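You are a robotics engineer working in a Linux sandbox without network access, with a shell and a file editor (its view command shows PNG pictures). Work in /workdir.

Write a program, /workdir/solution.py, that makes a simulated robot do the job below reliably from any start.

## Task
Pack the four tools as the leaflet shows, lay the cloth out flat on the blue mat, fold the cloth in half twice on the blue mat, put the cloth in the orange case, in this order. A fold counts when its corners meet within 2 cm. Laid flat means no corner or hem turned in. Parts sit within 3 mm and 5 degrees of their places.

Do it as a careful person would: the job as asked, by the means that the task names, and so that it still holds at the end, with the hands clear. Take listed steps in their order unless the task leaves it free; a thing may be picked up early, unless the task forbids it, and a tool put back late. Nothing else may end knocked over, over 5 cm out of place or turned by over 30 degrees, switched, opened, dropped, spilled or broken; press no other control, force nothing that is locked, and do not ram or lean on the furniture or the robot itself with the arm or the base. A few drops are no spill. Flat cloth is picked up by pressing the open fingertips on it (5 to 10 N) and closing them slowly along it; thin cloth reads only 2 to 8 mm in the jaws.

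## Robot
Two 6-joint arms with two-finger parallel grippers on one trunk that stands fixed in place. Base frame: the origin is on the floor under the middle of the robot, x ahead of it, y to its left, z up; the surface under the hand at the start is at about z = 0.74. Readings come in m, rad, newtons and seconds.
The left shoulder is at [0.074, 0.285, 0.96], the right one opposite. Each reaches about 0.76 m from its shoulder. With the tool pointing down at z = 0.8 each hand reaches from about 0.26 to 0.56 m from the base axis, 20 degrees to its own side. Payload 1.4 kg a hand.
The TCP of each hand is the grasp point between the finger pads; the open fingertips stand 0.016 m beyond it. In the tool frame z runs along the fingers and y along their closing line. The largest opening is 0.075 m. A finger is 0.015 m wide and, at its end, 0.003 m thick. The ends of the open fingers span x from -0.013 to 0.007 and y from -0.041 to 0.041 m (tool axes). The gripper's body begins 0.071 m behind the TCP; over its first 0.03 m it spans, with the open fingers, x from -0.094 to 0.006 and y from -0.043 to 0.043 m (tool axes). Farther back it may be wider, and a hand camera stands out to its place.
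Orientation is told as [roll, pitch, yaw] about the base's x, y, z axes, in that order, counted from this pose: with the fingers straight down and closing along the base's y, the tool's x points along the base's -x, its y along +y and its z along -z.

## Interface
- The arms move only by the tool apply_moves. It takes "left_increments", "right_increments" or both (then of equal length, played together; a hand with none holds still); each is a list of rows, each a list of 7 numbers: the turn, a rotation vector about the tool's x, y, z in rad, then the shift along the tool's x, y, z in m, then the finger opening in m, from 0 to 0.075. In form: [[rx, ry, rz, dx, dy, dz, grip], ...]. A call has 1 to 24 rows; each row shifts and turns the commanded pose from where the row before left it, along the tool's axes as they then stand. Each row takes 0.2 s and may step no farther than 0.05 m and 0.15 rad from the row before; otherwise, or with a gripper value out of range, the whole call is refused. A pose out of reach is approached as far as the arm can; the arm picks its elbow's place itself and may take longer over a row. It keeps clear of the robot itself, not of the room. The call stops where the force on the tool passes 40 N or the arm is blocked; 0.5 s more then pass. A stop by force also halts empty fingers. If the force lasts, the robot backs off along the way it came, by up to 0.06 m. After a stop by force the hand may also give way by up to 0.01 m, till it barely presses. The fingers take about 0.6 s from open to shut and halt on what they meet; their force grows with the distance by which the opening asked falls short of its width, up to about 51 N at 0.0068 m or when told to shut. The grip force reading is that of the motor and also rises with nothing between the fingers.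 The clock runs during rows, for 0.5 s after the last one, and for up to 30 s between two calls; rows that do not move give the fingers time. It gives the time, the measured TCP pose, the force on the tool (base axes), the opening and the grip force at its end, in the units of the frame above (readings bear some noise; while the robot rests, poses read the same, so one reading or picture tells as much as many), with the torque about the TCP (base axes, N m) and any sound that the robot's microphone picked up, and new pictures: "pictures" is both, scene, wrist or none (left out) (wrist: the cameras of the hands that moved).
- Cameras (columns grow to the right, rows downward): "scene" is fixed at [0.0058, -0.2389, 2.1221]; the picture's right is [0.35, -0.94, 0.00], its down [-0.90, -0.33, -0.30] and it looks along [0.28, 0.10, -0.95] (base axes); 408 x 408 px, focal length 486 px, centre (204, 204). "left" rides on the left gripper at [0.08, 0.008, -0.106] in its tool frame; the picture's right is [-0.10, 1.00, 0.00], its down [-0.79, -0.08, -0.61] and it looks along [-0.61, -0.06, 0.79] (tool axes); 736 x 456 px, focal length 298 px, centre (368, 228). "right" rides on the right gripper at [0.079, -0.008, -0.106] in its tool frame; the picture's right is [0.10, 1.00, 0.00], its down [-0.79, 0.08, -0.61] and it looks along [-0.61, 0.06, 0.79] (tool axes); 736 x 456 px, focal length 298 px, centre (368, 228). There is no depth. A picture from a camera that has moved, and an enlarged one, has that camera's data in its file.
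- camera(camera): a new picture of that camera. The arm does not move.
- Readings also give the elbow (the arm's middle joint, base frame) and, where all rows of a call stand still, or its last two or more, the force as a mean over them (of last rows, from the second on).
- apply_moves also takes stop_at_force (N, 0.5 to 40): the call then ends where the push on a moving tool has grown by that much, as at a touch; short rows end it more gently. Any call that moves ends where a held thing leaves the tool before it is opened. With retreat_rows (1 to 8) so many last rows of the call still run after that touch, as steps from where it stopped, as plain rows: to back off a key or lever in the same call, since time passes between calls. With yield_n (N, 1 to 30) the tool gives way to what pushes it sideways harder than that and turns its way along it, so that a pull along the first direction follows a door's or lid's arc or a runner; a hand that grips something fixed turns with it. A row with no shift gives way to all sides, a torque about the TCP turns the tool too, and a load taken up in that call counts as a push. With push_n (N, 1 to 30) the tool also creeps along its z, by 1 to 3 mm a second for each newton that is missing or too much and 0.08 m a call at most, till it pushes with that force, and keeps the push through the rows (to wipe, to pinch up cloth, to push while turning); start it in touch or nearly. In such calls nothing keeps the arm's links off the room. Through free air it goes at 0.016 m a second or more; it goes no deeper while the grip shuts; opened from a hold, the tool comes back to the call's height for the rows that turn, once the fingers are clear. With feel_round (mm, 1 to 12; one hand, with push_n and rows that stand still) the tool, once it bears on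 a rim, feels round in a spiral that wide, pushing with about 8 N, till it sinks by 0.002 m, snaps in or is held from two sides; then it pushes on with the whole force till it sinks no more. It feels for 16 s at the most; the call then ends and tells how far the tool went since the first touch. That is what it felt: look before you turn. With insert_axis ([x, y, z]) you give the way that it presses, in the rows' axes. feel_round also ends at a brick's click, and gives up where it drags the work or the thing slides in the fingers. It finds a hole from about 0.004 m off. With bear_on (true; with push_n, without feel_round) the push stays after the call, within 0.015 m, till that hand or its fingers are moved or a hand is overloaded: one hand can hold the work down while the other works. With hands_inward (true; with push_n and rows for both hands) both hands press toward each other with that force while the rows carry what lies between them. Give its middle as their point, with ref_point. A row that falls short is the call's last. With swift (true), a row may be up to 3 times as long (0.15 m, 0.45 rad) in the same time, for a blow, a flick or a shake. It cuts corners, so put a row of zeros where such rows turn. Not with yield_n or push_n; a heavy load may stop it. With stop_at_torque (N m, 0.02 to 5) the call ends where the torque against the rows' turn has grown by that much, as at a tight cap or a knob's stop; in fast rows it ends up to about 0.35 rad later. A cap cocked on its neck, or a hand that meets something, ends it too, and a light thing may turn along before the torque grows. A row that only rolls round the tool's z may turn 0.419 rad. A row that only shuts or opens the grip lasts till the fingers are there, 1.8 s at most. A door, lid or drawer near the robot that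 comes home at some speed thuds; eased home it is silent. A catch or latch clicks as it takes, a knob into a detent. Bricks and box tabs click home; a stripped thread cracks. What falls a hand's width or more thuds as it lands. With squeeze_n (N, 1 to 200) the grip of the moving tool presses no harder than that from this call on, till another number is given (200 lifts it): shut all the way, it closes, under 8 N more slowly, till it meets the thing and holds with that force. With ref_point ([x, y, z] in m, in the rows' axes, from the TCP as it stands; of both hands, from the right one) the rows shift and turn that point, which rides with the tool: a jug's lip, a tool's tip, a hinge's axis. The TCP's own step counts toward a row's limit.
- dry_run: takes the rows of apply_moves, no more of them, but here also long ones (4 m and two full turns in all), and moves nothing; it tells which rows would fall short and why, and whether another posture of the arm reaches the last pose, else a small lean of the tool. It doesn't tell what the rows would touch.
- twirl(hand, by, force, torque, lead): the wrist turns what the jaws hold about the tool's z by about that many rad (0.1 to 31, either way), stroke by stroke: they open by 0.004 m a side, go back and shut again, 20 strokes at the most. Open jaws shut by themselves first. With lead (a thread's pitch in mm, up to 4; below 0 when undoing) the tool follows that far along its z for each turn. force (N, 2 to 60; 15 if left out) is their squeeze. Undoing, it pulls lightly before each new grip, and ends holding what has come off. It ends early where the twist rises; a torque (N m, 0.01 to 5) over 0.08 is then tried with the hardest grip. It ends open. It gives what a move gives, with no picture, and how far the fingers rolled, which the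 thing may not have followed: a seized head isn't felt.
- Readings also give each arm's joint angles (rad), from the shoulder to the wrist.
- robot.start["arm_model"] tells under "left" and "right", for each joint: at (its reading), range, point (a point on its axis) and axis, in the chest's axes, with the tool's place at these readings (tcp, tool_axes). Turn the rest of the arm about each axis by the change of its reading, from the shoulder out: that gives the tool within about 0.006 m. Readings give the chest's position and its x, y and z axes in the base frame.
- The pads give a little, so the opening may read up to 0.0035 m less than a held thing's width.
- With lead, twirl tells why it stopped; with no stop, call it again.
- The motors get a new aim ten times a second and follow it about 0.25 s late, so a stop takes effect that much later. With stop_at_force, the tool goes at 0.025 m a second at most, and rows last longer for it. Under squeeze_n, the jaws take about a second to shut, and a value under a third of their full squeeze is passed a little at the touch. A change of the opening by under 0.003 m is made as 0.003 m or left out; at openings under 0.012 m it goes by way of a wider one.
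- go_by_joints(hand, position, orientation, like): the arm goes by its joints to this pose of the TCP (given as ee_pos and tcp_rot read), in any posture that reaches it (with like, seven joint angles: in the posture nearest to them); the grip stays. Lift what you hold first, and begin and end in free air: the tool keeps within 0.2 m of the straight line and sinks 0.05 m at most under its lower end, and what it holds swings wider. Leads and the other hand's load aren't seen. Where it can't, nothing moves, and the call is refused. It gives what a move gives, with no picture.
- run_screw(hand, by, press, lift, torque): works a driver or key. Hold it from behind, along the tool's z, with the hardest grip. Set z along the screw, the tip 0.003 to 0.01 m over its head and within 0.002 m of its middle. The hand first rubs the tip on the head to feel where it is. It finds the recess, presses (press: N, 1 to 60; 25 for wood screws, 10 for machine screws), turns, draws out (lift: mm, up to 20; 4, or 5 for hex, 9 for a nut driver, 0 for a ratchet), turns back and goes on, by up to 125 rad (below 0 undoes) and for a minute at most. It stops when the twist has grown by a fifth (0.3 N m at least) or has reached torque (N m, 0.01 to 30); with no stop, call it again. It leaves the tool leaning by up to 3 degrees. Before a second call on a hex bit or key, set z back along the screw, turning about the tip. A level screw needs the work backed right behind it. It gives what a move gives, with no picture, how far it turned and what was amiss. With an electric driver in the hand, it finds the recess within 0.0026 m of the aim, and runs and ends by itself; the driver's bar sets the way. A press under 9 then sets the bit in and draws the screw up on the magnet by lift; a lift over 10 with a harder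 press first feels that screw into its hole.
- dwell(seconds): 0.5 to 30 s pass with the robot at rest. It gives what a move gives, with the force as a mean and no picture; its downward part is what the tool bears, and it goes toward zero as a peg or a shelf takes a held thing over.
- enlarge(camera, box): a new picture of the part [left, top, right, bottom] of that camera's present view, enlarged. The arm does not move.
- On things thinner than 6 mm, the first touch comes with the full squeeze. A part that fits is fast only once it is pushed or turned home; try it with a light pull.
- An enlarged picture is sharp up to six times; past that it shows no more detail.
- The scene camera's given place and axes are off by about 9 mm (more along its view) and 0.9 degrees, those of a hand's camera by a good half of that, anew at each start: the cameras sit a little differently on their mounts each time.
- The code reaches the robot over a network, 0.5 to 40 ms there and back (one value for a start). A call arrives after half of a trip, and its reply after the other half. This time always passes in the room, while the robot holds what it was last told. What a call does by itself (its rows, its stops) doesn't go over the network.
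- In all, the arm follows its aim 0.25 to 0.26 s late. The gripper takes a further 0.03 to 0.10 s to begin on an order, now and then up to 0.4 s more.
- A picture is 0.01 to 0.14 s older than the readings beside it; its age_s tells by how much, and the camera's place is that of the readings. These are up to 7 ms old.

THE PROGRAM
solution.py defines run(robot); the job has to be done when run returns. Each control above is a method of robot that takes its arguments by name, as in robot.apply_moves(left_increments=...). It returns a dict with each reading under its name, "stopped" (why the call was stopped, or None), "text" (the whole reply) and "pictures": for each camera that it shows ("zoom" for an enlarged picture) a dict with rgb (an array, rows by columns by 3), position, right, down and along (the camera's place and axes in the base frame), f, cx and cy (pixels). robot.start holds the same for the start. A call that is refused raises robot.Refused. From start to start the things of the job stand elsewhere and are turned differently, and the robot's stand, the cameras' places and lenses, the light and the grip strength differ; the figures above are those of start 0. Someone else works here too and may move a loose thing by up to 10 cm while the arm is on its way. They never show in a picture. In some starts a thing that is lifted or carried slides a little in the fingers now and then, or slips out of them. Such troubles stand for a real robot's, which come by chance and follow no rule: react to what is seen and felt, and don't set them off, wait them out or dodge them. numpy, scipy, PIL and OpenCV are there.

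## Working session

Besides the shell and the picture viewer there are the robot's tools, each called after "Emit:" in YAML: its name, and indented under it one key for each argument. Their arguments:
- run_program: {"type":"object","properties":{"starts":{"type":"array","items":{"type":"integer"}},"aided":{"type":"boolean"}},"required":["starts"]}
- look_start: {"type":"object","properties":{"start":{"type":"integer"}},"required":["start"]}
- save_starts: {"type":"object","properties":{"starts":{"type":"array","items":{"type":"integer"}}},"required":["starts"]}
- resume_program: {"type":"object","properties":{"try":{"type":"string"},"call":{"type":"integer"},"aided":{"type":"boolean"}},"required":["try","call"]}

Start 0 reads:
time_s: 0.0
left_ee_pos: [0.2723, 0.0275, 0.9889]
left_tcp_rot: [-0.002, -0.005, -0.004]
left_contact_force: [0.0, 0.0, 0.6]
left_wrist_torque: [0.01, 0.0, -0.01]
left_opening: 0.075
left_grip_force: 0.0
left_joint angles: [0.819, 0.396, 0.0, 1.311, 1.429, 1.574, 0.815]
left_elbow: [0.143, 0.211, 1.2041]
right_ee_pos: [0.3571, -0.2357, 0.9615]
right_tcp_rot: [0.006, -0.004, 0.0]
right_contact_force: [0.5, 0.6, -1.5]
right_wrist_torque: [0.04, 0.0, 0.0]
right_opening: 0.075
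right_grip_force: 0.1
right_joint angles: [0.185, 0.284, 0.0, 1.571, 1.281, 1.567, 0.185]
right_elbow: [0.1529, -0.2829, 1.2129]
chest position: [-0.0, 0.0, 0.9599]
chest axes: [[1.0, 0.0, 0.0], [0.0, 1.0, 0.0], [0.0, 0.0, 1.0]]
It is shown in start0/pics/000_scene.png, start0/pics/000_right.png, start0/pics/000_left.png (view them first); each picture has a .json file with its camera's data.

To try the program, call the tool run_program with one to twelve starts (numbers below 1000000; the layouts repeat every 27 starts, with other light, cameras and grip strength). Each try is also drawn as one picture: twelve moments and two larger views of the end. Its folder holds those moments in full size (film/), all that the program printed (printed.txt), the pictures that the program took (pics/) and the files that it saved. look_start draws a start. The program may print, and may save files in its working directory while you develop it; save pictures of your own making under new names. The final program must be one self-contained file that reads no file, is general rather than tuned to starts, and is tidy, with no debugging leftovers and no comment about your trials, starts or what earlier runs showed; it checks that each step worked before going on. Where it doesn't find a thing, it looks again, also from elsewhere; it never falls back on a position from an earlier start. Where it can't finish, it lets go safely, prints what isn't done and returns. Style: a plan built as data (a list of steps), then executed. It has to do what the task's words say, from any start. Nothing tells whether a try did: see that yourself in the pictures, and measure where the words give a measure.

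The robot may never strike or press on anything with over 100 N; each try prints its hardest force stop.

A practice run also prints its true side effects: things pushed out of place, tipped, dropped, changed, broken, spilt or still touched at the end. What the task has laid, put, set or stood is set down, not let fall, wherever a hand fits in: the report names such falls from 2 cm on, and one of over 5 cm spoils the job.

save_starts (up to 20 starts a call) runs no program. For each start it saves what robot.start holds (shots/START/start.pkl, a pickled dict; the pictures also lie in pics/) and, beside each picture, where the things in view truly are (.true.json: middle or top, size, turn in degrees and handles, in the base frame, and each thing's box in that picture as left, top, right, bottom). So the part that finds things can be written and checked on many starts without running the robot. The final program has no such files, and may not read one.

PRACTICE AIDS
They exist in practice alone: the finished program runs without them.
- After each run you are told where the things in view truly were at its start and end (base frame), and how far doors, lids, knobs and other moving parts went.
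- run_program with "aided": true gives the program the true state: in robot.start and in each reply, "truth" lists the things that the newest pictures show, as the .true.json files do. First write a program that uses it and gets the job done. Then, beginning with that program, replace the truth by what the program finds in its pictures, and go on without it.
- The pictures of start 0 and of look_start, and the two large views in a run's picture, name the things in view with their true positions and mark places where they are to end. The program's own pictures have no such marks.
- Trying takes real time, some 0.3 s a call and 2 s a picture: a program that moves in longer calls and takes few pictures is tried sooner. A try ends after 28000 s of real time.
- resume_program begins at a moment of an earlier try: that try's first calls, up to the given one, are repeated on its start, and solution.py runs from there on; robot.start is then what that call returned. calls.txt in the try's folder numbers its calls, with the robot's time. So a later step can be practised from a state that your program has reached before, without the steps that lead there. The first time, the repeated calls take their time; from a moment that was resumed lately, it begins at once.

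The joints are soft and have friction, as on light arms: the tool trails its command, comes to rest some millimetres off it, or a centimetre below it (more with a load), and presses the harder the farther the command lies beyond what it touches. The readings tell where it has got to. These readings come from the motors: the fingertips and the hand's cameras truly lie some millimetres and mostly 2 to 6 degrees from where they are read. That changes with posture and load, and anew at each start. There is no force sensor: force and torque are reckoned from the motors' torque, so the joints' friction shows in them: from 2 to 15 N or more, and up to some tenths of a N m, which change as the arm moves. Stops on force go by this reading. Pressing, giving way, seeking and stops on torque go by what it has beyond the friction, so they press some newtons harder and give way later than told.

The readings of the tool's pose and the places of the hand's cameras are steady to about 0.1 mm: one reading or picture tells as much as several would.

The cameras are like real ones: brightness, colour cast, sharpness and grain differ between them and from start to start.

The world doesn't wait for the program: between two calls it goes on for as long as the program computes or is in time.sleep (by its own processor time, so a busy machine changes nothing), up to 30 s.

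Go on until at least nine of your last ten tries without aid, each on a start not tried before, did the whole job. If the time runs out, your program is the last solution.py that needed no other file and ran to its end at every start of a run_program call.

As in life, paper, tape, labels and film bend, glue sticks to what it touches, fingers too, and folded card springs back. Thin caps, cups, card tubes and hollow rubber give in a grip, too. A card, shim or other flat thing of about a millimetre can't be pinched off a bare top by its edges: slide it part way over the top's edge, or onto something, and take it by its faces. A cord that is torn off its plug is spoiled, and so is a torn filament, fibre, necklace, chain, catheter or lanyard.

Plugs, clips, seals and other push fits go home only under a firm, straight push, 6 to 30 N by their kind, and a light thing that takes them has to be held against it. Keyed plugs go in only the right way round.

```bash
cd /workdir; ls -laR . | head -50; cat start0/pics/*.json; nproc; free -g; python3 -V; python3 -c "import cv2, scipy, numpy; print(cv2.__version__, scipy.__version__, numpy.__version__)"
```

```text
.:
total 16
drwxr-xr-x  4 agent agent 4096 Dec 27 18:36 .
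drwxr-xr-x 22 root  root  4096 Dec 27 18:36 ..
drwxr-xr-x  2 agent agent 4096 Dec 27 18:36 pics
drwxr-xr-x  3 agent agent 4096 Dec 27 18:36 start0

./pics:
total 8
drwxr-xr-x 2 agent agent 4096 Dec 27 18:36 .
drwxr-xr-x 4 agent agent 4096 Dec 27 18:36 ..

./start0:
total 12
drwxr-xr-x 3 agent agent 4096 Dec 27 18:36 .
drwxr-xr-x 4 agent agent 4096 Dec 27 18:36 ..
drwxr-xr-x 2 agent agent 4096 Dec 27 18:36 pics

./start0/pics:
total 1084
drwxr-xr-x 2 agent agent   4096 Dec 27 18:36 .
drwxr-xr-x 3 agent agent   4096 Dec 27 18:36 ..
-rw-r--r-- 1 agent agent    198 Jan  1  1970 000_left.json
-rw-r--r-- 1 agent agent 462096 Jan  1  1970 000_left.png
-rw-r--r-- 1 agent agent    196 Jan  1  1970 000_right.json
-rw-r--r-- 1 agent agent 382079 Jan  1  1970 000_right.png
-rw-r--r-- 1 agent agent    198 Jan  1  1970 000_scene.json
-rw-r--r-- 1 agent agent 238538 Jan  1  1970 000_scene.png
{"position": [0.1921, 0.036, 1.0949], "right": [0.1017, 0.9948, -0.0009], "down": [0.7839, -0.0795, 0.6157], "along": [0.6125, -0.0634, -0.788], "f": 297.6, "cx": 368.0, "cy": 228.0, "age_s": 0.103}{"position": [0.2774, -0.2448, 1.066], "right": [-0.096, 0.9954, 0.0045], "down": [0.7862, 0.073, 0.6136], "along": [0.6105, 0.0625, -0.7895], "f": 297.6, "cx": 368.0, "cy": 228.0, "age_s": 0.114}{"position": [0.0058, -0.2389, 2.1221], "right": [0.348, -0.9375, 0.0], "down": [-0.8953, -0.3323, -0.2968], "along": [0.2782, 0.1033, -0.9549], "f": 485.5, "cx": 204.0, "cy": 204.0, "age_s": 0.089}2
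               total        used        free      shared  buff/cache   available
Mem:               3           0           3           0           0           3
Swap:              0           0           0
Python 3.13.15
4.12.0 1.16.1 2.3.5
```

View /workdir/start0/pics/000_scene.png

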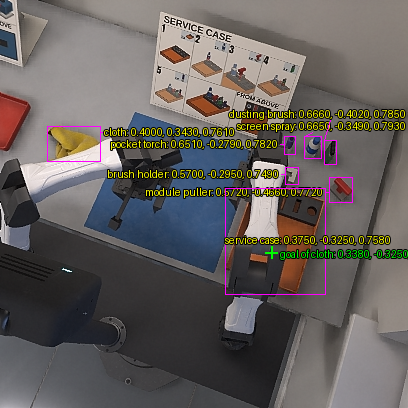

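View /workdir/start0/pics/000_right.png

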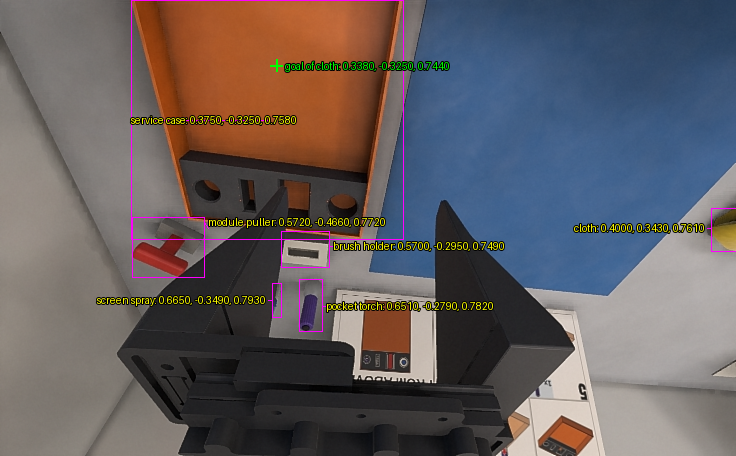

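View /workdir/start0/pics/000_left.png

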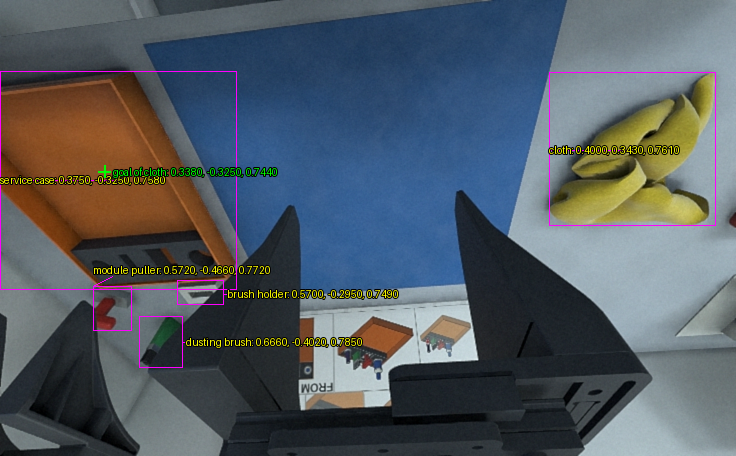

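Emit:
save_starts:
  starts: [0,1,2,3,4,5,6,7,8,9,10,11,12,13,14,15,16,17,18,19]

```text
shots/0: start.pkl, pics/000_scene.true.json, pics/000_right.true.json, pics/000_left.true.json
shots/1: start.pkl, pics/000_scene.true.json, pics/000_right.true.json, pics/000_left.true.json
shots/2: start.pkl, pics/000_scene.true.json, pics/000_right.true.json, pics/000_left.true.json
shots/3: start.pkl, pics/000_scene.true.json, pics/000_right.true.json, pics/000_left.true.json
shots/4: start.pkl, pics/000_scene.true.json, pics/000_right.true.json, pics/000_left.true.json
shots/5: start.pkl, pics/000_scene.true.json, pics/000_right.true.json, pics/000_left.true.json
shots/6: start.pkl, pics/000_scene.true.json, pics/000_right.true.json, pics/000_left.true.json
shots/7: start.pkl, pics/000_scene.true.json, pics/000_right.true.json, pics/000_left.true.json
shots/8: start.pkl, pics/000_scene.true.json, pics/000_right.true.json, pics/000_left.true.json
shots/9: start.pkl, pics/000_scene.true.json, pics/000_right.true.json, pics/000_left.true.json
shots/10: start.pkl, pics/000_scene.true.json, pics/000_right.true.json, pics/000_left.true.json
shots/11: start.pkl, pics/000_scene.true.json, pics/000_right.true.json, pics/000_left.true.json
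shots/12: start.pkl, pics/000_scene.true.json, pics/000_right.true.json, pics/000_left.true.json
shots/13: start.pkl, pics/000_scene.true.json, pics/000_right.true.json, pics/000_left.true.json
shots/14: start.pkl, pics/000_scene.true.json, pics/000_right.true.json, pics/000_left.true.json
shots/15: start.pkl, pics/000_scene.true.json, pics/000_right.true.json, pics/000_left.true.json
shots/16: start.pkl, pics/000_scene.true.json, pics/000_right.true.json, pics/000_left.true.json
shots/17: start.pkl, pics/000_scene.true.json, pics/000_right.true.json, pics/000_left.true.json
shots/18: start.pkl, pics/000_scene.true.json, pics/000_right.true.json, pics/000_left.true.json
shots/19: start.pkl, pics/000_scene.true.json, pics/000_right.true.json, pics/000_left.true.json
```

Emit:
look_start:
  start: 1

```text
time_s: 0.0
left_ee_pos: [0.2642, 0.0694, 0.9928]
left_tcp_rot: [-0.005, -0.002, -0.004]
left_contact_force: [-0.4, 0.4, -1.2]
left_wrist_torque: [0.0, 0.02, -0.03]
left_opening: 0.0749
left_grip_force: 0.0
left_joint angles: [0.747, 0.253, 0.0, 1.489, 1.396, 1.569, 0.744]
left_elbow: [0.123, 0.2421, 1.2161]
right_ee_pos: [0.3341, -0.21, 0.9825]
right_tcp_rot: [0.005, -0.002, 0.002]
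right_contact_force: [0.5, -0.1, -0.5]
right_wrist_torque: [0.02, -0.02, -0.02]
right_opening: 0.0749
right_grip_force: 0.1
right_joint angles: [0.274, 0.22, 0.0, 1.571, 1.349, 1.566, 0.272]
right_elbow: [0.1349, -0.2791, 1.218]
chest position: [0.0, -0.0001, 0.9602]
chest axes: [[1.0, 0.0, 0.0], [0.0, 1.0, 0.0], [0.0, 0.0, 1.0]]
pictures: runs/002_start1/pics/000_scene.png, runs/002_start1/pics/000_right.png, runs/002_start1/pics/000_left.png
```

Emit:
save_starts:
  starts: [20,21,22,23,24,25,26,27,28,29]

```text
shots/20: start.pkl, pics/000_scene.true.json, pics/000_right.true.json, pics/000_left.true.json
shots/21: start.pkl, pics/000_scene.true.json, pics/000_right.true.json, pics/000_left.true.json
shots/22: start.pkl, pics/000_scene.true.json, pics/000_right.true.json, pics/000_left.true.json
shots/23: start.pkl, pics/000_scene.true.json, pics/000_right.true.json, pics/000_left.true.json
shots/24: start.pkl, pics/000_scene.true.json, pics/000_right.true.json, pics/000_left.true.json
shots/25: start.pkl, pics/000_scene.true.json, pics/000_right.true.json, pics/000_left.true.json
shots/26: start.pkl, pics/000_scene.true.json, pics/000_right.true.json, pics/000_left.true.json
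shots/27: start.pkl, pics/000_scene.true.json, pics/000_right.true.json, pics/000_left.true.json
shots/28: start.pkl, pics/000_scene.true.json, pics/000_right.true.json, pics/000_left.true.json
shots/29: start.pkl, pics/000_scene.true.json, pics/000_right.true.json, pics/000_left.true.json
```

```bash
cd /workdir; ls shots/0 shots/0/pics runs runs/*; cat shots/0/pics/000_scene.true.json; echo; python3 -c "
import pickle
d=pickle.load(open('shots/0/start.pkl','rb'))
for k,v in d.items():
    if k=='pictures':
        for c,p in v.items(): print(c,{a:(b.shape if a=='rgb' else b) for a,b in p.items()})
    else: print(k,repr(v))
"
```

```text
runs:
002_start1

runs/002_start1:
pics

shots/0:
pics
start.pkl

shots/0/pics:
000_left.json
000_left.png
000_left.true.json
000_right.json
000_right.png
000_right.true.json
000_scene.json
000_scene.png
000_scene.true.json
{"time_s": 0.0, "things": [{"name": "screen spray", "centre": [0.665, -0.349, 0.793], "size": [0.034, 0.034, 0.106], "yaw": -167.0, "tilt": 0, "foot_top_z": [0.74, 0.846], "box": [304, 136, 321, 158]}, {"name": "module puller", "centre": [0.572, -0.466, 0.772], "size": [0.032, 0.06, 0.064], "yaw": -30.0, "tilt": 0, "foot_top_z": [0.74, 0.804], "box": [329, 177, 352, 202]}, {"name": "dusting brush", "centre": [0.666, -0.402, 0.785], "size": [0.041, 0.013, 0.09], "yaw": -168.0, "tilt": 0, "foot_top_z": [0.74, 0.829], "box": [324, 140, 336, 164]}, {"name": "pocket torch", "centre": [0.651, -0.279, 0.782], "size": [0.026, 0.026, 0.084], "yaw": -7.0, "tilt": 0, "foot_top_z": [0.74, 0.824], "box": [284, 136, 295, 154]}, {"name": "cloth", "centre": [0.4, 0.343, 0.761], "corners": [[0.296, 0.388, 0.741], [0.377, 0.273, 0.755], [0.469, 0.277, 0.759], [0.466, 0.423, 0.768]], "top_z": 0.807, "own_corners": [[0.296, 0.388, 0.741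], [0.339, 0.332, 0.741], [0.467, 0.281, 0.741], [0.442, 0.427, 0.741]], "lies_open": 0.21, "box": [47, 126, 100, 161]}, {"name": "blue mat", "top": [0.41, 0.01, 0.742], "size": [0.41, 0.4], "yaw": -90.0}, {"name": "orange case", "top": [0.338, -0.325, 0.744], "size": [0.204, 0.204], "yaw": -90.0}, {"name": "service case", "centre": [0.375, -0.325, 0.758], "size": [0.212, 0.286, 0.036], "yaw": -90.0, "tilt": 0, "foot_top_z": [0.74, 0.776], "box": [225, 188, 325, 294]}, {"name": "brush holder", "centre": [0.57, -0.295, 0.749], "size": [0.068, 0.044, 0.018], "yaw": -90.0, "tilt": 0, "foot_top_z": [0.74, 0.758], "box": [285, 167, 298, 184]}]}
stopped None
text 'time_s: 0.0\nleft_ee_pos: [0.2723, 0.0275, 0.9889]\nleft_tcp_rot: [-0.002, -0.005, -0.004]\nleft_contact_force: [0.0, 0.0, 0.6]\nleft_wrist_torque: [0.01, 0.0, -0.01]\nleft_opening: 0.075\nleft_grip_force: 0.0\nleft_joint angles: [0.819, 0.396, 0.0, 1.311, 1.429, 1.574, 0.815]\nleft_elbow: [0.143, 0.211, 1.2041]\nright_ee_pos: [0.3571, -0.2357, 0.9615]\nright_tcp_rot: [0.006, -0.004, 0.0]\nright_contact_force: [0.5, 0.6, -1.5]\nright_wrist_torque: [0.04, 0.0, 0.0]\nright_opening: 0.075\nright_grip_force: 0.1\nright_joint angles: [0.185, 0.284, 0.0, 1.571, 1.281, 1.567, 0.185]\nright_elbow: [0.1529, -0.2829, 1.2129]\nchest position: [-0.0, 0.0, 0.9599]\nchest axes: [[1.0, 0.0, 0.0], [0.0, 1.0, 0.0], [0.0, 0.0, 1.0]]'
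time_s 0.0
left_ee_pos [0.2723, 0.0275, 0.9889]
left_tcp_rot [-0.002, -0.005, -0.004]
left_contact_force [0.0, 0.0, 0.6]
left_wrist_torque [0.01, 0.0, -0.01]
left_opening 0.075
left_grip_force 0.0
left_joint angles [0.819, 0.396, 0.0, 1.311, 1.429, 1.574, 0.815]
left_elbow [0.143, 0.211, 1.2041]
right_ee_pos [0.3571, -0.2357, 0.9615]
right_tcp_rot [0.006, -0.004, 0.0]
right_contact_force [0.5, 0.6, -1.5]
right_wrist_torque [0.04, 0.0, 0.0]
right_opening 0.075
right_grip_force 0.1
right_joint angles [0.185, 0.284, 0.0, 1.571, 1.281, 1.567, 0.185]
right_elbow [0.1529, -0.2829, 1.2129]
chest position [-0.0, 0.0, 0.9599]
chest axes [[1.0, 0.0, 0.0], [0.0, 1.0, 0.0], [0.0, 0.0, 1.0]]
scene {'position': array([ 0.0058, -0.2389,  2.1221]), 'right': array([ 0.348 , -0.9375,  0.    ]), 'down': array([-0.8953, -0.3323, -0.2968]), 'along': array([ 0.2782,  0.1033, -0.9549]), 'f': 485.5, 'cx': 204.0, 'cy': 204.0, 'age_s': 0.089, 'rgb': (408, 408, 3)}
right {'position': array([ 0.2774, -0.2448,  1.066 ]), 'right': array([-0.096 ,  0.9954,  0.0045]), 'down': array([0.7862, 0.073 , 0.6136]), 'along': array([ 0.6105,  0.0625, -0.7895]), 'f': 297.6, 'cx': 368.0, 'cy': 228.0, 'age_s': 0.114, 'rgb': (456, 736, 3)}
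left {'position': array([0.1921, 0.036 , 1.0949]), 'right': array([ 1.017e-01,  9.948e-01, -9.000e-04]), 'down': array([ 0.7839, -0.0795,  0.6157]), 'along': array([ 0.6125, -0.0634, -0.788 ]), 'f': 297.6, 'cx': 368.0, 'cy': 228.0, 'age_s': 0.103, 'rgb': (456, 736, 3)}
arm_model {'left': {'at': [0.81786, 0.39636, 0.0, 1.31074, 1.4289, 1.57376, 0.81455], 'range': [[-2.58309, 3.01942], [-1.53589, 2.05949], [0.0, 0.0], [0.03491, 3.05433], [-1.53589, 1.53589], [0.03491, 3.10669], [-2.05949, 2.05949]], 'point': [[0.06, 0.3, -0.0409], [0.0737, 0.2854, 0.0], [0.0737, 0.2854, 0.0], [0.1434, 0.211, 0.2435], [0.3149, 0.0279, 0.2696], [0.3422, -0.0012, 0.1959], [0.3154, 0.0276, 0.1604]], 'axis': [[0.0, 0.0, -1.0], [0.7297, 0.6838, 0.0], [0.0, 0.0, 0.0], [0.7297, 0.6838, 0.0], [0.7297, 0.6838, 0.0], [0.6838, -0.7297, 0.0055], [-0.0059, 0.0019, 1.0]], 'slides': [False, False, False, False, False, False, False], 'tcp': [0.2722, 0.0275, 0.0291], 'tool_axes': [[-1.0, 0.0032, -0.0059], [0.0033, 1.0, -0.0019], [0.0059, -0.0019, -1.0]]}, 'right': {'at': [0.18448, 0.28519, 0.0, 1.57115, 1.28177, 1.56696, 0.18483], 'range': [[-2.58309, 3.01942], [-1.53589, 2.05949], [0.0, 0.0], [0.03491, 3.05433], [-1.53589, 1.53589], [0.03491, 3.10669], [-2.05949, 2.05949]], 'point': [[0.06, -0.3, -0.0409], [0.0797, -0.2963, 0.0], [0.0797, -0.2963, 0.0], [0.1527, -0.2827, 0.2533], [0.4004, -0.2365, 0.2419], [0.4395, -0.2292, 0.1681], [0.4007, -0.2363, 0.1326]], 'axis': [[0.0, 0.0, 1.0], [-0.1835, 0.983, 0.0], [0.0, 0.0, 0.0], [-0.1835, 0.983, 0.0], [-0.1835, 0.983, 0.0], [-0.983, -0.1835, -0.0035], [0.0028, 0.0044, -1.0]], 'slides': [False, False, False, False, False, False, False], 'tcp': [0.3571, -0.2357, 0.0015], 'tool_axes': [[-1.0, 0.0002, -0.0028], [0.0002, 1.0, 0.0044], [0.0028, 0.0044, -1.0]]}}
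```

```bash
cd /workdir; mkdir -p dev; cat > dev/mont.py <<'E'
import cv2,numpy as np,pickle,sys
def mont(ims,cols):
    h=max(i.shape[0] for i in ims);w=max(i.shape[1] for i in ims)
    rows=(len(ims)+cols-1)//cols
    o=np.zeros((rows*h,cols*w,3),np.uint8)
    for k,i in enumerate(ims):
        o[k//cols*h:k//cols*h+i.shape[0],k%cols*w:k%cols*w+i.shape[1]]=i
    return o
E
python3 -c "
import sys;sys.path.insert(0,'dev')
from mont import *
ims=[]
for s in range(30):
    d=pickle.load(open(f'shots/{s}/start.pkl','rb'))
    im=d['pictures']['scene']['rgb'][:,:,::-1].copy()
    cv2.putText(im,str(s),(5,20),0,0.7,(0,255,0),2)
    ims.append(im)
cv2.imwrite('dev/m1.png',mont(ims[:15],5))
cv2.imwrite('dev/m2.png',mont(ims[15:],5))
import json
for s in range(30):
    t={}
    for c in ['scene','left','right']:
        for x in json.load(open(f'shots/{s}/pics/000_{c}.true.json'))['things']: t[x['name']]=x
    print(s,'; '.join(f\"{n}:{x.get('centre',x.get('top'))[:2]} {x.get('yaw','')}\" for n,x in t.items()))
"
```

```text
0 screen spray:[0.665, -0.349] -167.0; module puller:[0.572, -0.466] -30.0; dusting brush:[0.666, -0.402] -168.0; pocket torch:[0.651, -0.279] -7.0; cloth:[0.4, 0.343] ; blue mat:[0.41, 0.01] -90.0; orange case:[0.338, -0.325] -90.0; service case:[0.375, -0.325] -90.0; brush holder:[0.57, -0.295] -90.0
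1 screen spray:[0.656, -0.237] 81.0; module puller:[0.583, -0.346] -49.0; dusting brush:[0.631, -0.41] -160.0; pocket torch:[0.659, -0.366] -173.0; cloth:[0.431, 0.388] ; blue mat:[0.41, 0.06] -90.0; orange case:[0.338, -0.275] -90.0; service case:[0.375, -0.275] -90.0; brush holder:[0.57, -0.245] -90.0
2 screen spray:[0.632, -0.193] 69.0; module puller:[0.444, -0.443] 116.0; dusting brush:[0.7, -0.346] -54.0; pocket torch:[0.633, -0.304] 54.0; cloth:[0.461, 0.434] ; blue mat:[0.41, 0.06] -90.0; orange case:[0.338, -0.275] -90.0; service case:[0.375, -0.275] -90.0; brush holder:[0.57, -0.245] -90.0
3 screen spray:[0.679, -0.375] 37.0; module puller:[0.414, -0.425] -51.0; dusting brush:[0.527, -0.386] 127.0; pocket torch:[0.65, -0.131] -123.0; cloth:[0.403, 0.462] ; blue mat:[0.36, 0.11] -90.0; orange case:[0.288, -0.225] -90.0; service case:[0.325, -0.225] -90.0; brush holder:[0.52, -0.195] -90.0
4 screen spray:[0.429, -0.578] 92.0; module puller:[0.602, -0.431] 47.0; dusting brush:[0.636, -0.226] 140.0; pocket torch:[0.656, -0.344] -3.0; cloth:[0.375, 0.283] ; blue mat:[0.41, -0.04] -90.0; orange case:[0.338, -0.375] -90.0; service case:[0.375, -0.375] -90.0
5 screen spray:[0.62, -0.267] 22.0; module puller:[0.521, -0.381] 48.0; dusting brush:[0.577, -0.115] -111.0; pocket torch:[0.522, -0.126] -96.0; cloth:[0.312, 0.448] ; blue mat:[0.36, 0.11] -90.0; orange case:[0.288, -0.225] -90.0; service case:[0.325, -0.225] -90.0; brush holder:[0.52, -0.195] -90.0; case leaflet:[0.714, 0.059] -90.0
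6 screen spray:[0.571, -0.488] 163.0; module puller:[0.749, -0.353] -27.0; dusting brush:[0.598, -0.424] 156.0; pocket torch:[0.376, -0.491] 157.0; cloth:[0.391, 0.401] ; blue mat:[0.41, 0.01] -90.0; orange case:[0.338, -0.325] -90.0; service case:[0.375, -0.325] -90.0; brush holder:[0.57, -0.295] -90.0
7 screen spray:[0.716, -0.198] 81.0; module puller:[0.56, -0.437] 79.0; dusting brush:[0.512, -0.341] -44.0; pocket torch:[0.534, -0.176] -89.0; cloth:[0.387, 0.404] ; blue mat:[0.36, 0.06] -90.0; orange case:[0.288, -0.275] -90.0; service case:[0.325, -0.275] -90.0; brush holder:[0.52, -0.245] -90.0; case leaflet:[0.688, 0.121] -83.0
8 screen spray:[0.554, -0.504] -178.0; module puller:[0.617, -0.406] 82.0; dusting brush:[0.582, -0.352] -153.0; pocket torch:[0.563, -0.265] -52.0; cloth:[0.342, 0.314] ; blue mat:[0.36, -0.04] -90.0; orange case:[0.288, -0.375] -90.0; service case:[0.325, -0.375] -90.0; brush holder:[0.52, -0.345] -90.0
9 screen spray:[0.583, -0.278] 96.0; module puller:[0.432, -0.398] -124.0; dusting brush:[0.714, -0.212] -136.0; pocket torch:[0.6, -0.183] 84.0; cloth:[0.366, 0.474] ; blue mat:[0.36, 0.11] -90.0; orange case:[0.288, -0.225] -90.0; service case:[0.325, -0.225] -90.0; brush holder:[0.52, -0.195] -90.0; case leaflet:[0.701, 0.152] -91.0
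10 screen spray:[0.639, -0.462] 122.0; module puller:[0.581, -0.541] -25.0; dusting brush:[0.586, -0.286] -143.0; pocket torch:[0.558, -0.462] -178.0; cloth:[0.391, 0.308] ; blue mat:[0.41, -0.04] -90.0; orange case:[0.338, -0.375] -90.0; service case:[0.375, -0.375] -90.0
11 screen spray:[0.571, -0.297] -78.0; module puller:[0.688, -0.241] -71.0; dusting brush:[0.489, -0.422] 62.0; pocket torch:[0.608, -0.353] -149.0; cloth:[0.45, 0.437] ; blue mat:[0.41, 0.11] -90.0; orange case:[0.338, -0.225] -90.0; service case:[0.375, -0.225] -90.0; brush holder:[0.57, -0.195] -90.0
12 screen spray:[0.61, -0.463] -37.0; module puller:[0.695, -0.345] 145.0; dusting brush:[0.587, -0.3] -177.0; pocket torch:[0.545, -0.362] 134.0; cloth:[0.421, 0.413] ; blue mat:[0.36, 0.06] -90.0; orange case:[0.288, -0.275] -90.0; service case:[0.325, -0.275] -90.0; brush holder:[0.52, -0.245] -90.0; case leaflet:[0.702, 0.046] -83.0
13 screen spray:[0.717, -0.465] -5.0; module puller:[0.717, -0.384] -145.0; dusting brush:[0.627, -0.166] 14.0; pocket torch:[0.471, -0.486] 123.0; cloth:[0.379, 0.335] ; blue mat:[0.41, 0.01] -90.0; orange case:[0.338, -0.325] -90.0; service case:[0.375, -0.325] -90.0
14 screen spray:[0.587, -0.232] 82.0; module puller:[0.61, -0.447] 7.0; dusting brush:[0.395, -0.527] 177.0; pocket torch:[0.523, -0.391] 93.0; cloth:[0.394, 0.335] ; blue mat:[0.36, 0.01] -90.0; orange case:[0.288, -0.325] -90.0; service case:[0.325, -0.325] -90.0; brush holder:[0.52, -0.295] -90.0
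15 screen spray:[0.414, -0.522] 106.0; module puller:[0.717, -0.384] 157.0; dusting brush:[0.506, -0.399] -156.0; pocket torch:[0.511, -0.227] -91.0; cloth:[0.39, 0.369] ; blue mat:[0.36, 0.01] -90.0; orange case:[0.288, -0.325] -90.0; service case:[0.325, -0.325] -90.0; brush holder:[0.52, -0.295] -90.0; case leaflet:[0.697, -0.016] -93.0
16 screen spray:[0.737, -0.293] 53.0; module puller:[0.635, -0.436] -113.0; dusting brush:[0.446, -0.508] 60.0; pocket torch:[0.631, -0.22] 152.0; cloth:[0.391, 0.344] ; blue mat:[0.41, 0.01] -90.0; orange case:[0.338, -0.325] -90.0; service case:[0.375, -0.325] -90.0; brush holder:[0.57, -0.295] -90.0
17 screen spray:[0.67, -0.183] -32.0; module puller:[0.637, -0.461] 11.0; dusting brush:[0.514, -0.168] -16.0; pocket torch:[0.54, -0.485] 21.0; cloth:[0.296, 0.383] ; blue mat:[0.36, 0.06] -90.0; orange case:[0.288, -0.275] -90.0; service case:[0.325, -0.275] -90.0; brush holder:[0.52, -0.245] -90.0; case leaflet:[0.716, 0.13] -88.0
18 screen spray:[0.688, -0.243] 141.0; module puller:[0.719, -0.446] 101.0; dusting brush:[0.484, -0.441] -129.0; pocket torch:[0.754, -0.255] 16.0; cloth:[0.519, 0.438] ; blue mat:[0.46, 0.06] -90.0; orange case:[0.388, -0.275] -90.0; service case:[0.425, -0.275] -90.0; brush holder:[0.62, -0.245] -90.0
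19 screen spray:[0.516, -0.313] 119.0; module puller:[0.67, -0.451] 154.0; dusting brush:[0.628, -0.616] -130.0; pocket torch:[0.621, -0.359] -44.0; cloth:[0.374, 0.294] ; blue mat:[0.36, -0.09] -90.0; orange case:[0.288, -0.425] -90.0; service case:[0.325, -0.425] -90.0; brush holder:[0.52, -0.395] -90.0
20 screen spray:[0.657, -0.333] -173.0; module puller:[0.599, -0.42] -114.0; pocket torch:[0.568, -0.361] 0.0; cloth:[0.434, 0.371] ; blue mat:[0.41, 0.01] -90.0; orange case:[0.338, -0.325] -90.0; service case:[0.375, -0.325] -90.0; brush holder:[0.57, -0.295] -90.0
21 screen spray:[0.677, -0.191] -82.0; module puller:[0.771, -0.362] -9.0; dusting brush:[0.511, -0.464] 25.0; pocket torch:[0.724, -0.267] -36.0; cloth:[0.405, 0.409] ; blue mat:[0.46, 0.06] -90.0; orange case:[0.388, -0.275] -90.0; service case:[0.425, -0.275] -90.0; brush holder:[0.62, -0.245] -90.0
22 screen spray:[0.534, -0.602] 158.0; module puller:[0.628, -0.546] -159.0; dusting brush:[0.564, -0.457] 24.0; pocket torch:[0.606, -0.399] 108.0; cloth:[0.333, 0.251] ; blue mat:[0.36, -0.09] -90.0; orange case:[0.288, -0.425] -90.0; service case:[0.325, -0.425] -90.0; brush holder:[0.52, -0.395] -90.0
23 screen spray:[0.633, -0.362] 127.0; module puller:[0.416, -0.48] -17.0; dusting brush:[0.629, -0.458] 120.0; pocket torch:[0.555, -0.366] 77.0; cloth:[0.424, 0.349] ; blue mat:[0.36, 0.01] -90.0; orange case:[0.288, -0.325] -90.0; service case:[0.325, -0.325] -90.0; brush holder:[0.52, -0.295] -90.0
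24 screen spray:[0.551, -0.387] 126.0; module puller:[0.625, -0.238] 83.0; dusting brush:[0.664, -0.347] -76.0; pocket torch:[0.454, -0.479] 60.0; cloth:[0.367, 0.409] ; blue mat:[0.36, 0.06] -90.0; orange case:[0.288, -0.275] -90.0; service case:[0.325, -0.275] -90.0; brush holder:[0.52, -0.245] -90.0; case leaflet:[0.699, 0.057] -96.0
25 screen spray:[0.729, -0.4] 149.0; module puller:[0.536, -0.54] 120.0; dusting brush:[0.585, -0.384] -17.0; pocket torch:[0.596, -0.29] 98.0; cloth:[0.357, 0.32] ; blue mat:[0.36, -0.04] -90.0; orange case:[0.288, -0.375] -90.0; service case:[0.325, -0.375] -90.0; brush holder:[0.52, -0.345] -90.0; case leaflet:[0.689, -0.037] -91.0
26 screen spray:[0.534, -0.427] -83.0; module puller:[0.615, -0.275] -4.0; dusting brush:[0.611, -0.469] -36.0; pocket torch:[0.615, -0.409] 124.0; cloth:[0.438, 0.325] ; blue mat:[0.36, 0.01] -90.0; orange case:[0.288, -0.325] -90.0; service case:[0.325, -0.325] -90.0; brush holder:[0.52, -0.295] -90.0; case leaflet:[0.701, -0.002] -90.0
27 screen spray:[0.665, -0.349] -167.0; module puller:[0.572, -0.466] -30.0; dusting brush:[0.666, -0.402] -168.0; pocket torch:[0.651, -0.279] -7.0; cloth:[0.4, 0.343] ; blue mat:[0.41, 0.01] -90.0; orange case:[0.338, -0.325] -90.0; service case:[0.375, -0.325] -90.0
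28 screen spray:[0.656, -0.237] 81.0; module puller:[0.583, -0.346] -49.0; dusting brush:[0.631, -0.41] -160.0; pocket torch:[0.659, -0.366] -173.0; cloth:[0.431, 0.388] ; blue mat:[0.41, 0.06] -90.0; orange case:[0.338, -0.275] -90.0; service case:[0.375, -0.275] -90.0; brush holder:[0.57, -0.245] -90.0; case leaflet:[0.731, 0.053] -90.0
29 screen spray:[0.632, -0.193] 69.0; module puller:[0.444, -0.443] 116.0; dusting brush:[0.7, -0.346] -54.0; pocket torch:[0.633, -0.304] 54.0; cloth:[0.461, 0.434] ; blue mat:[0.41, 0.06] -90.0; orange case:[0.338, -0.275] -90.0; service case:[0.375, -0.275] -90.0; brush holder:[0.57, -0.245] -90.0
```

View /workdir/dev/m1.png

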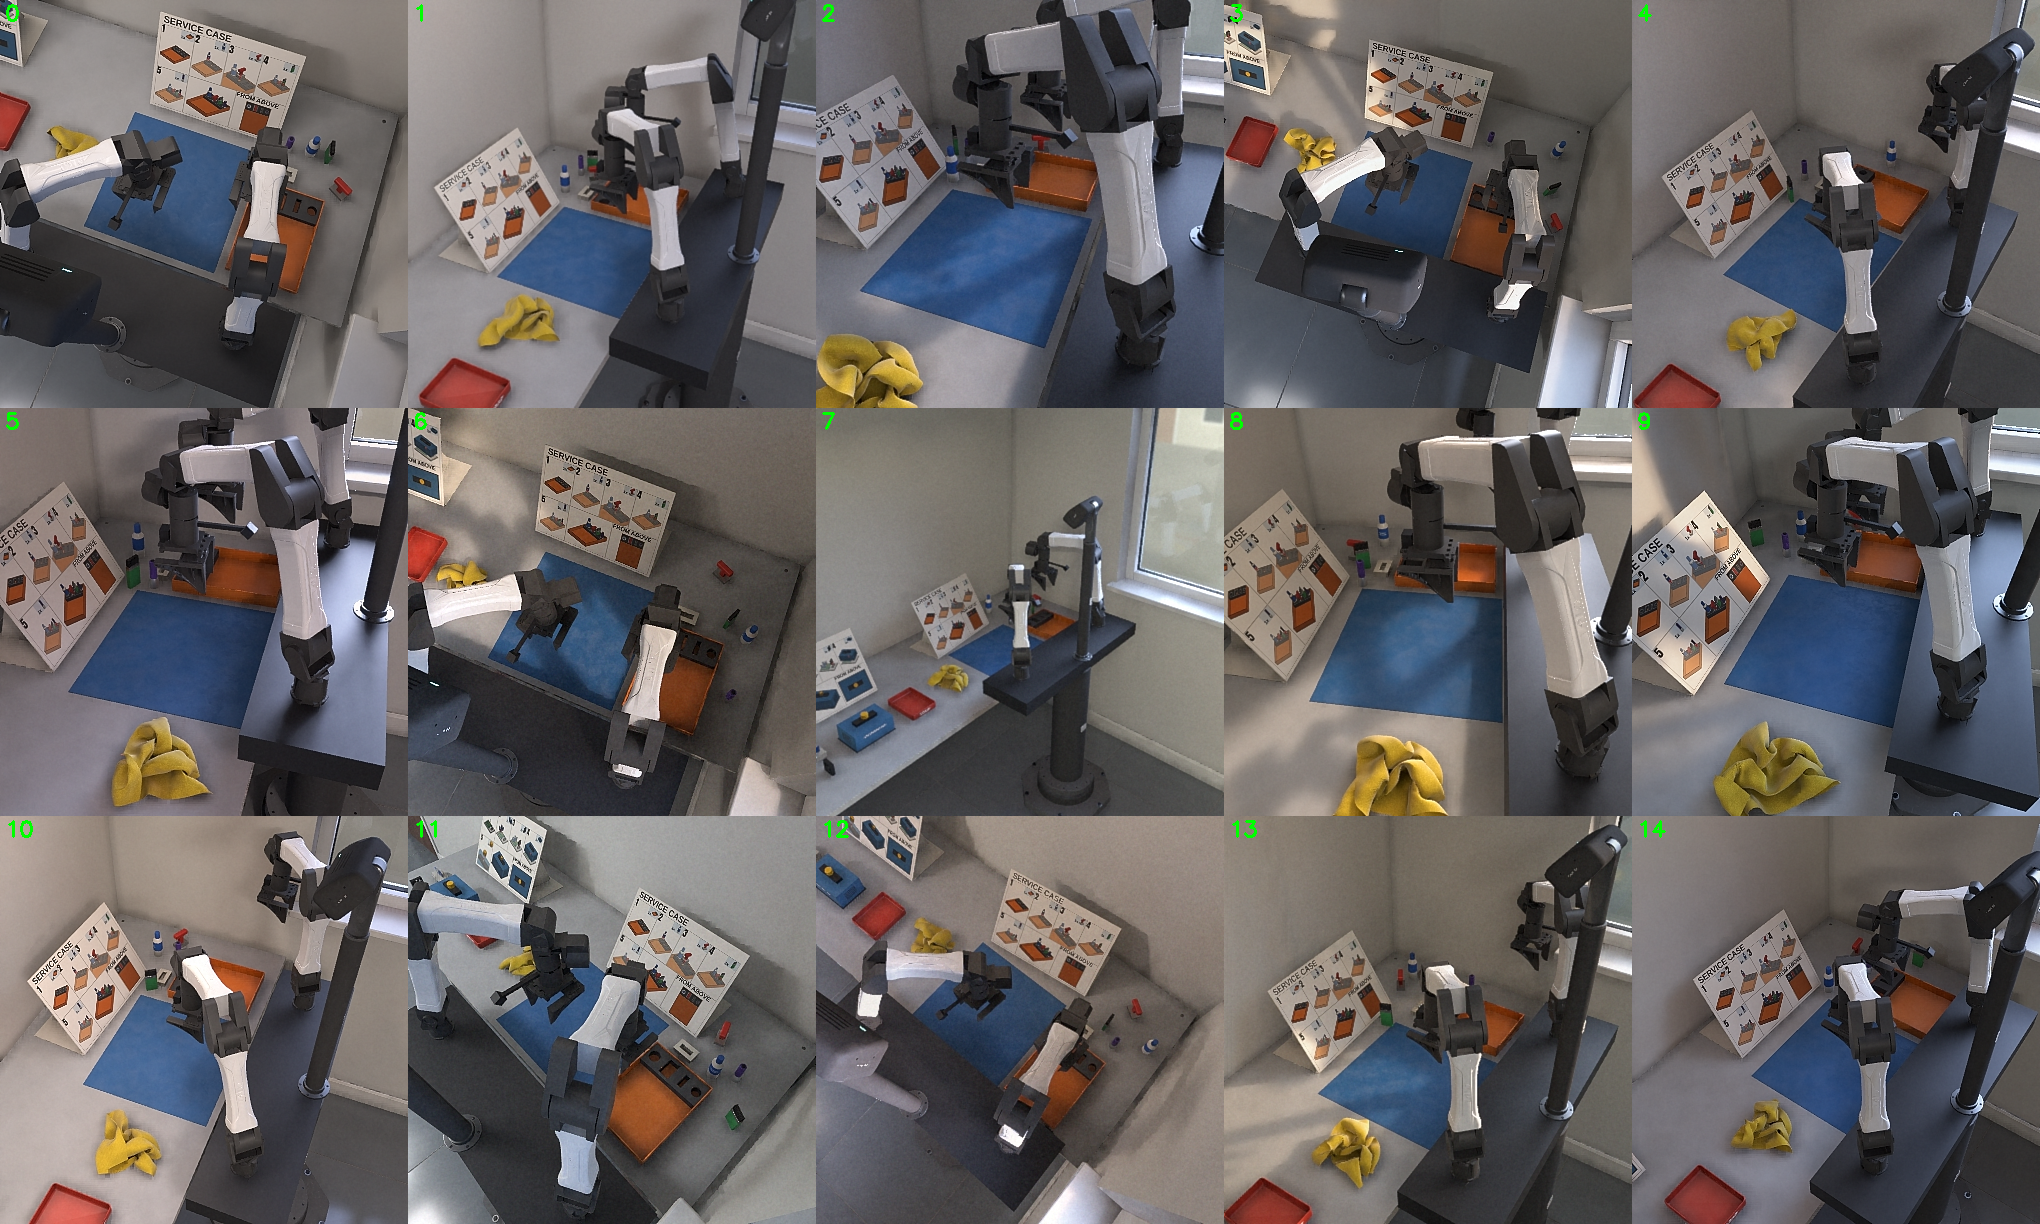

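View /workdir/dev/m2.png

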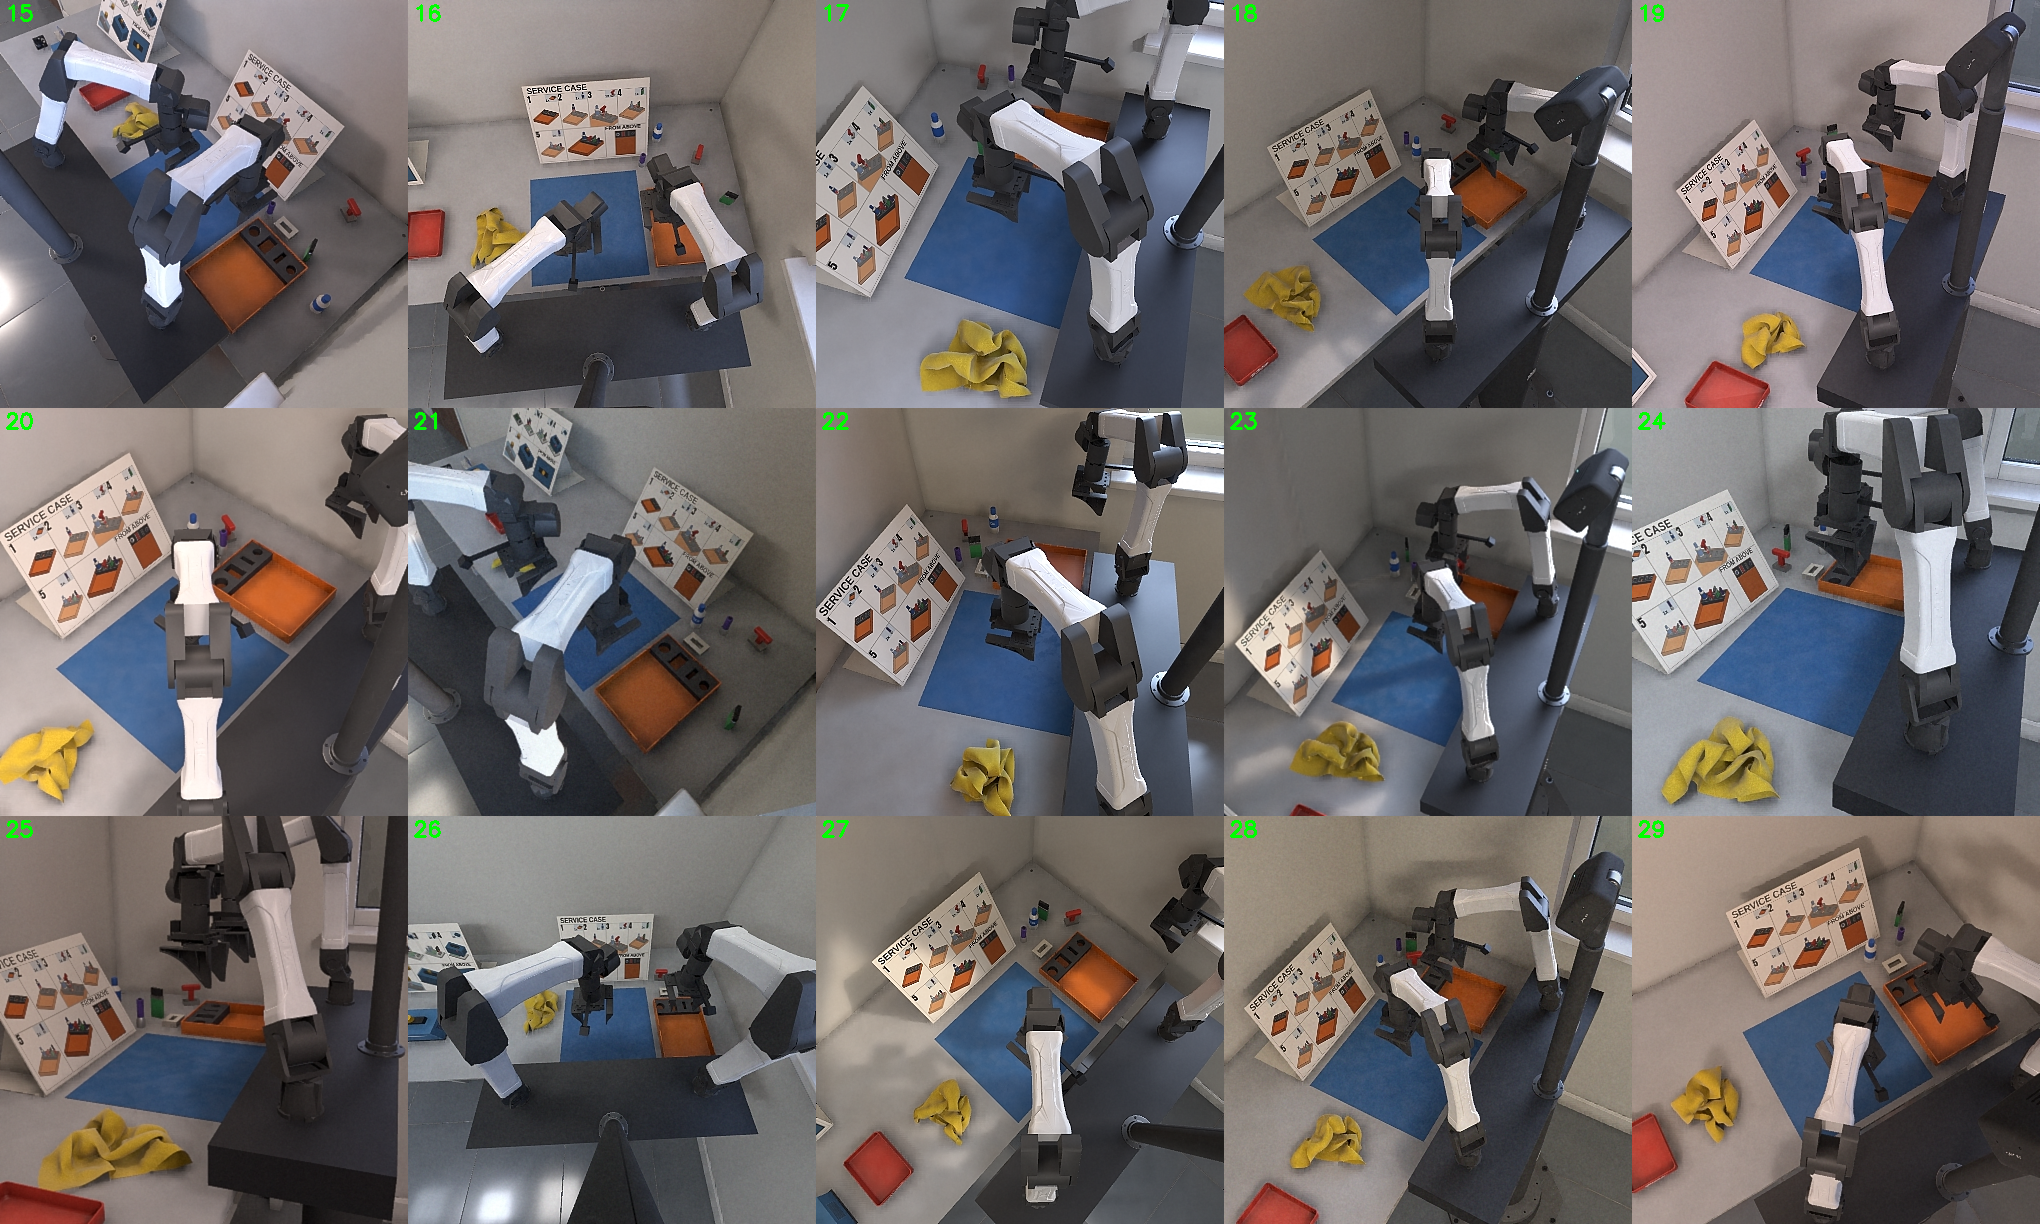

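```bash
cd /workdir; cat > solution.py <<'E'
import numpy as np, cv2, time
def save(n,p): cv2.imwrite(n+'.png',p['rgb'][:,:,::-1])
def run(robot):
    print([a for a in dir(robot) if not a.startswith('_')])
    print(robot.start.keys())
    print(robot.start.get('truth'))
    t=time.time()
    r=robot.enlarge(camera='scene',box=[515-408,70,655-408,170])
    print(time.time()-t, r.keys(), r['text'], {k:{a:(b.shape if a=='rgb' else b) for a,b in p.items()} for k,p in r['pictures'].items()})
    r=robot.enlarge(camera='scene',box=[110,80,180,130])
    r=robot.enlarge(camera='scene',box=[175,80,245,130])
    r=robot.enlarge(camera='scene',box=[115,120,185,170])
    r=robot.enlarge(camera='scene',box=[175,115,245,165])
    t=time.time()
    r=robot.camera(camera='left')
    print(time.time()-t, r.keys(), r['text'])
    t=time.time()
    r=robot.apply_moves(left_increments=[[0,0,0,0,0,0,0.075]]*3)
    print(time.time()-t, r.keys(), r['text'])
    r=robot.dry_run(left_increments=[[0,0,0,-0.4,0,0,0.075],[0,0,0,-0.4,0,0,0.075]])
    print(r)
E
```

```text
(no output)
```

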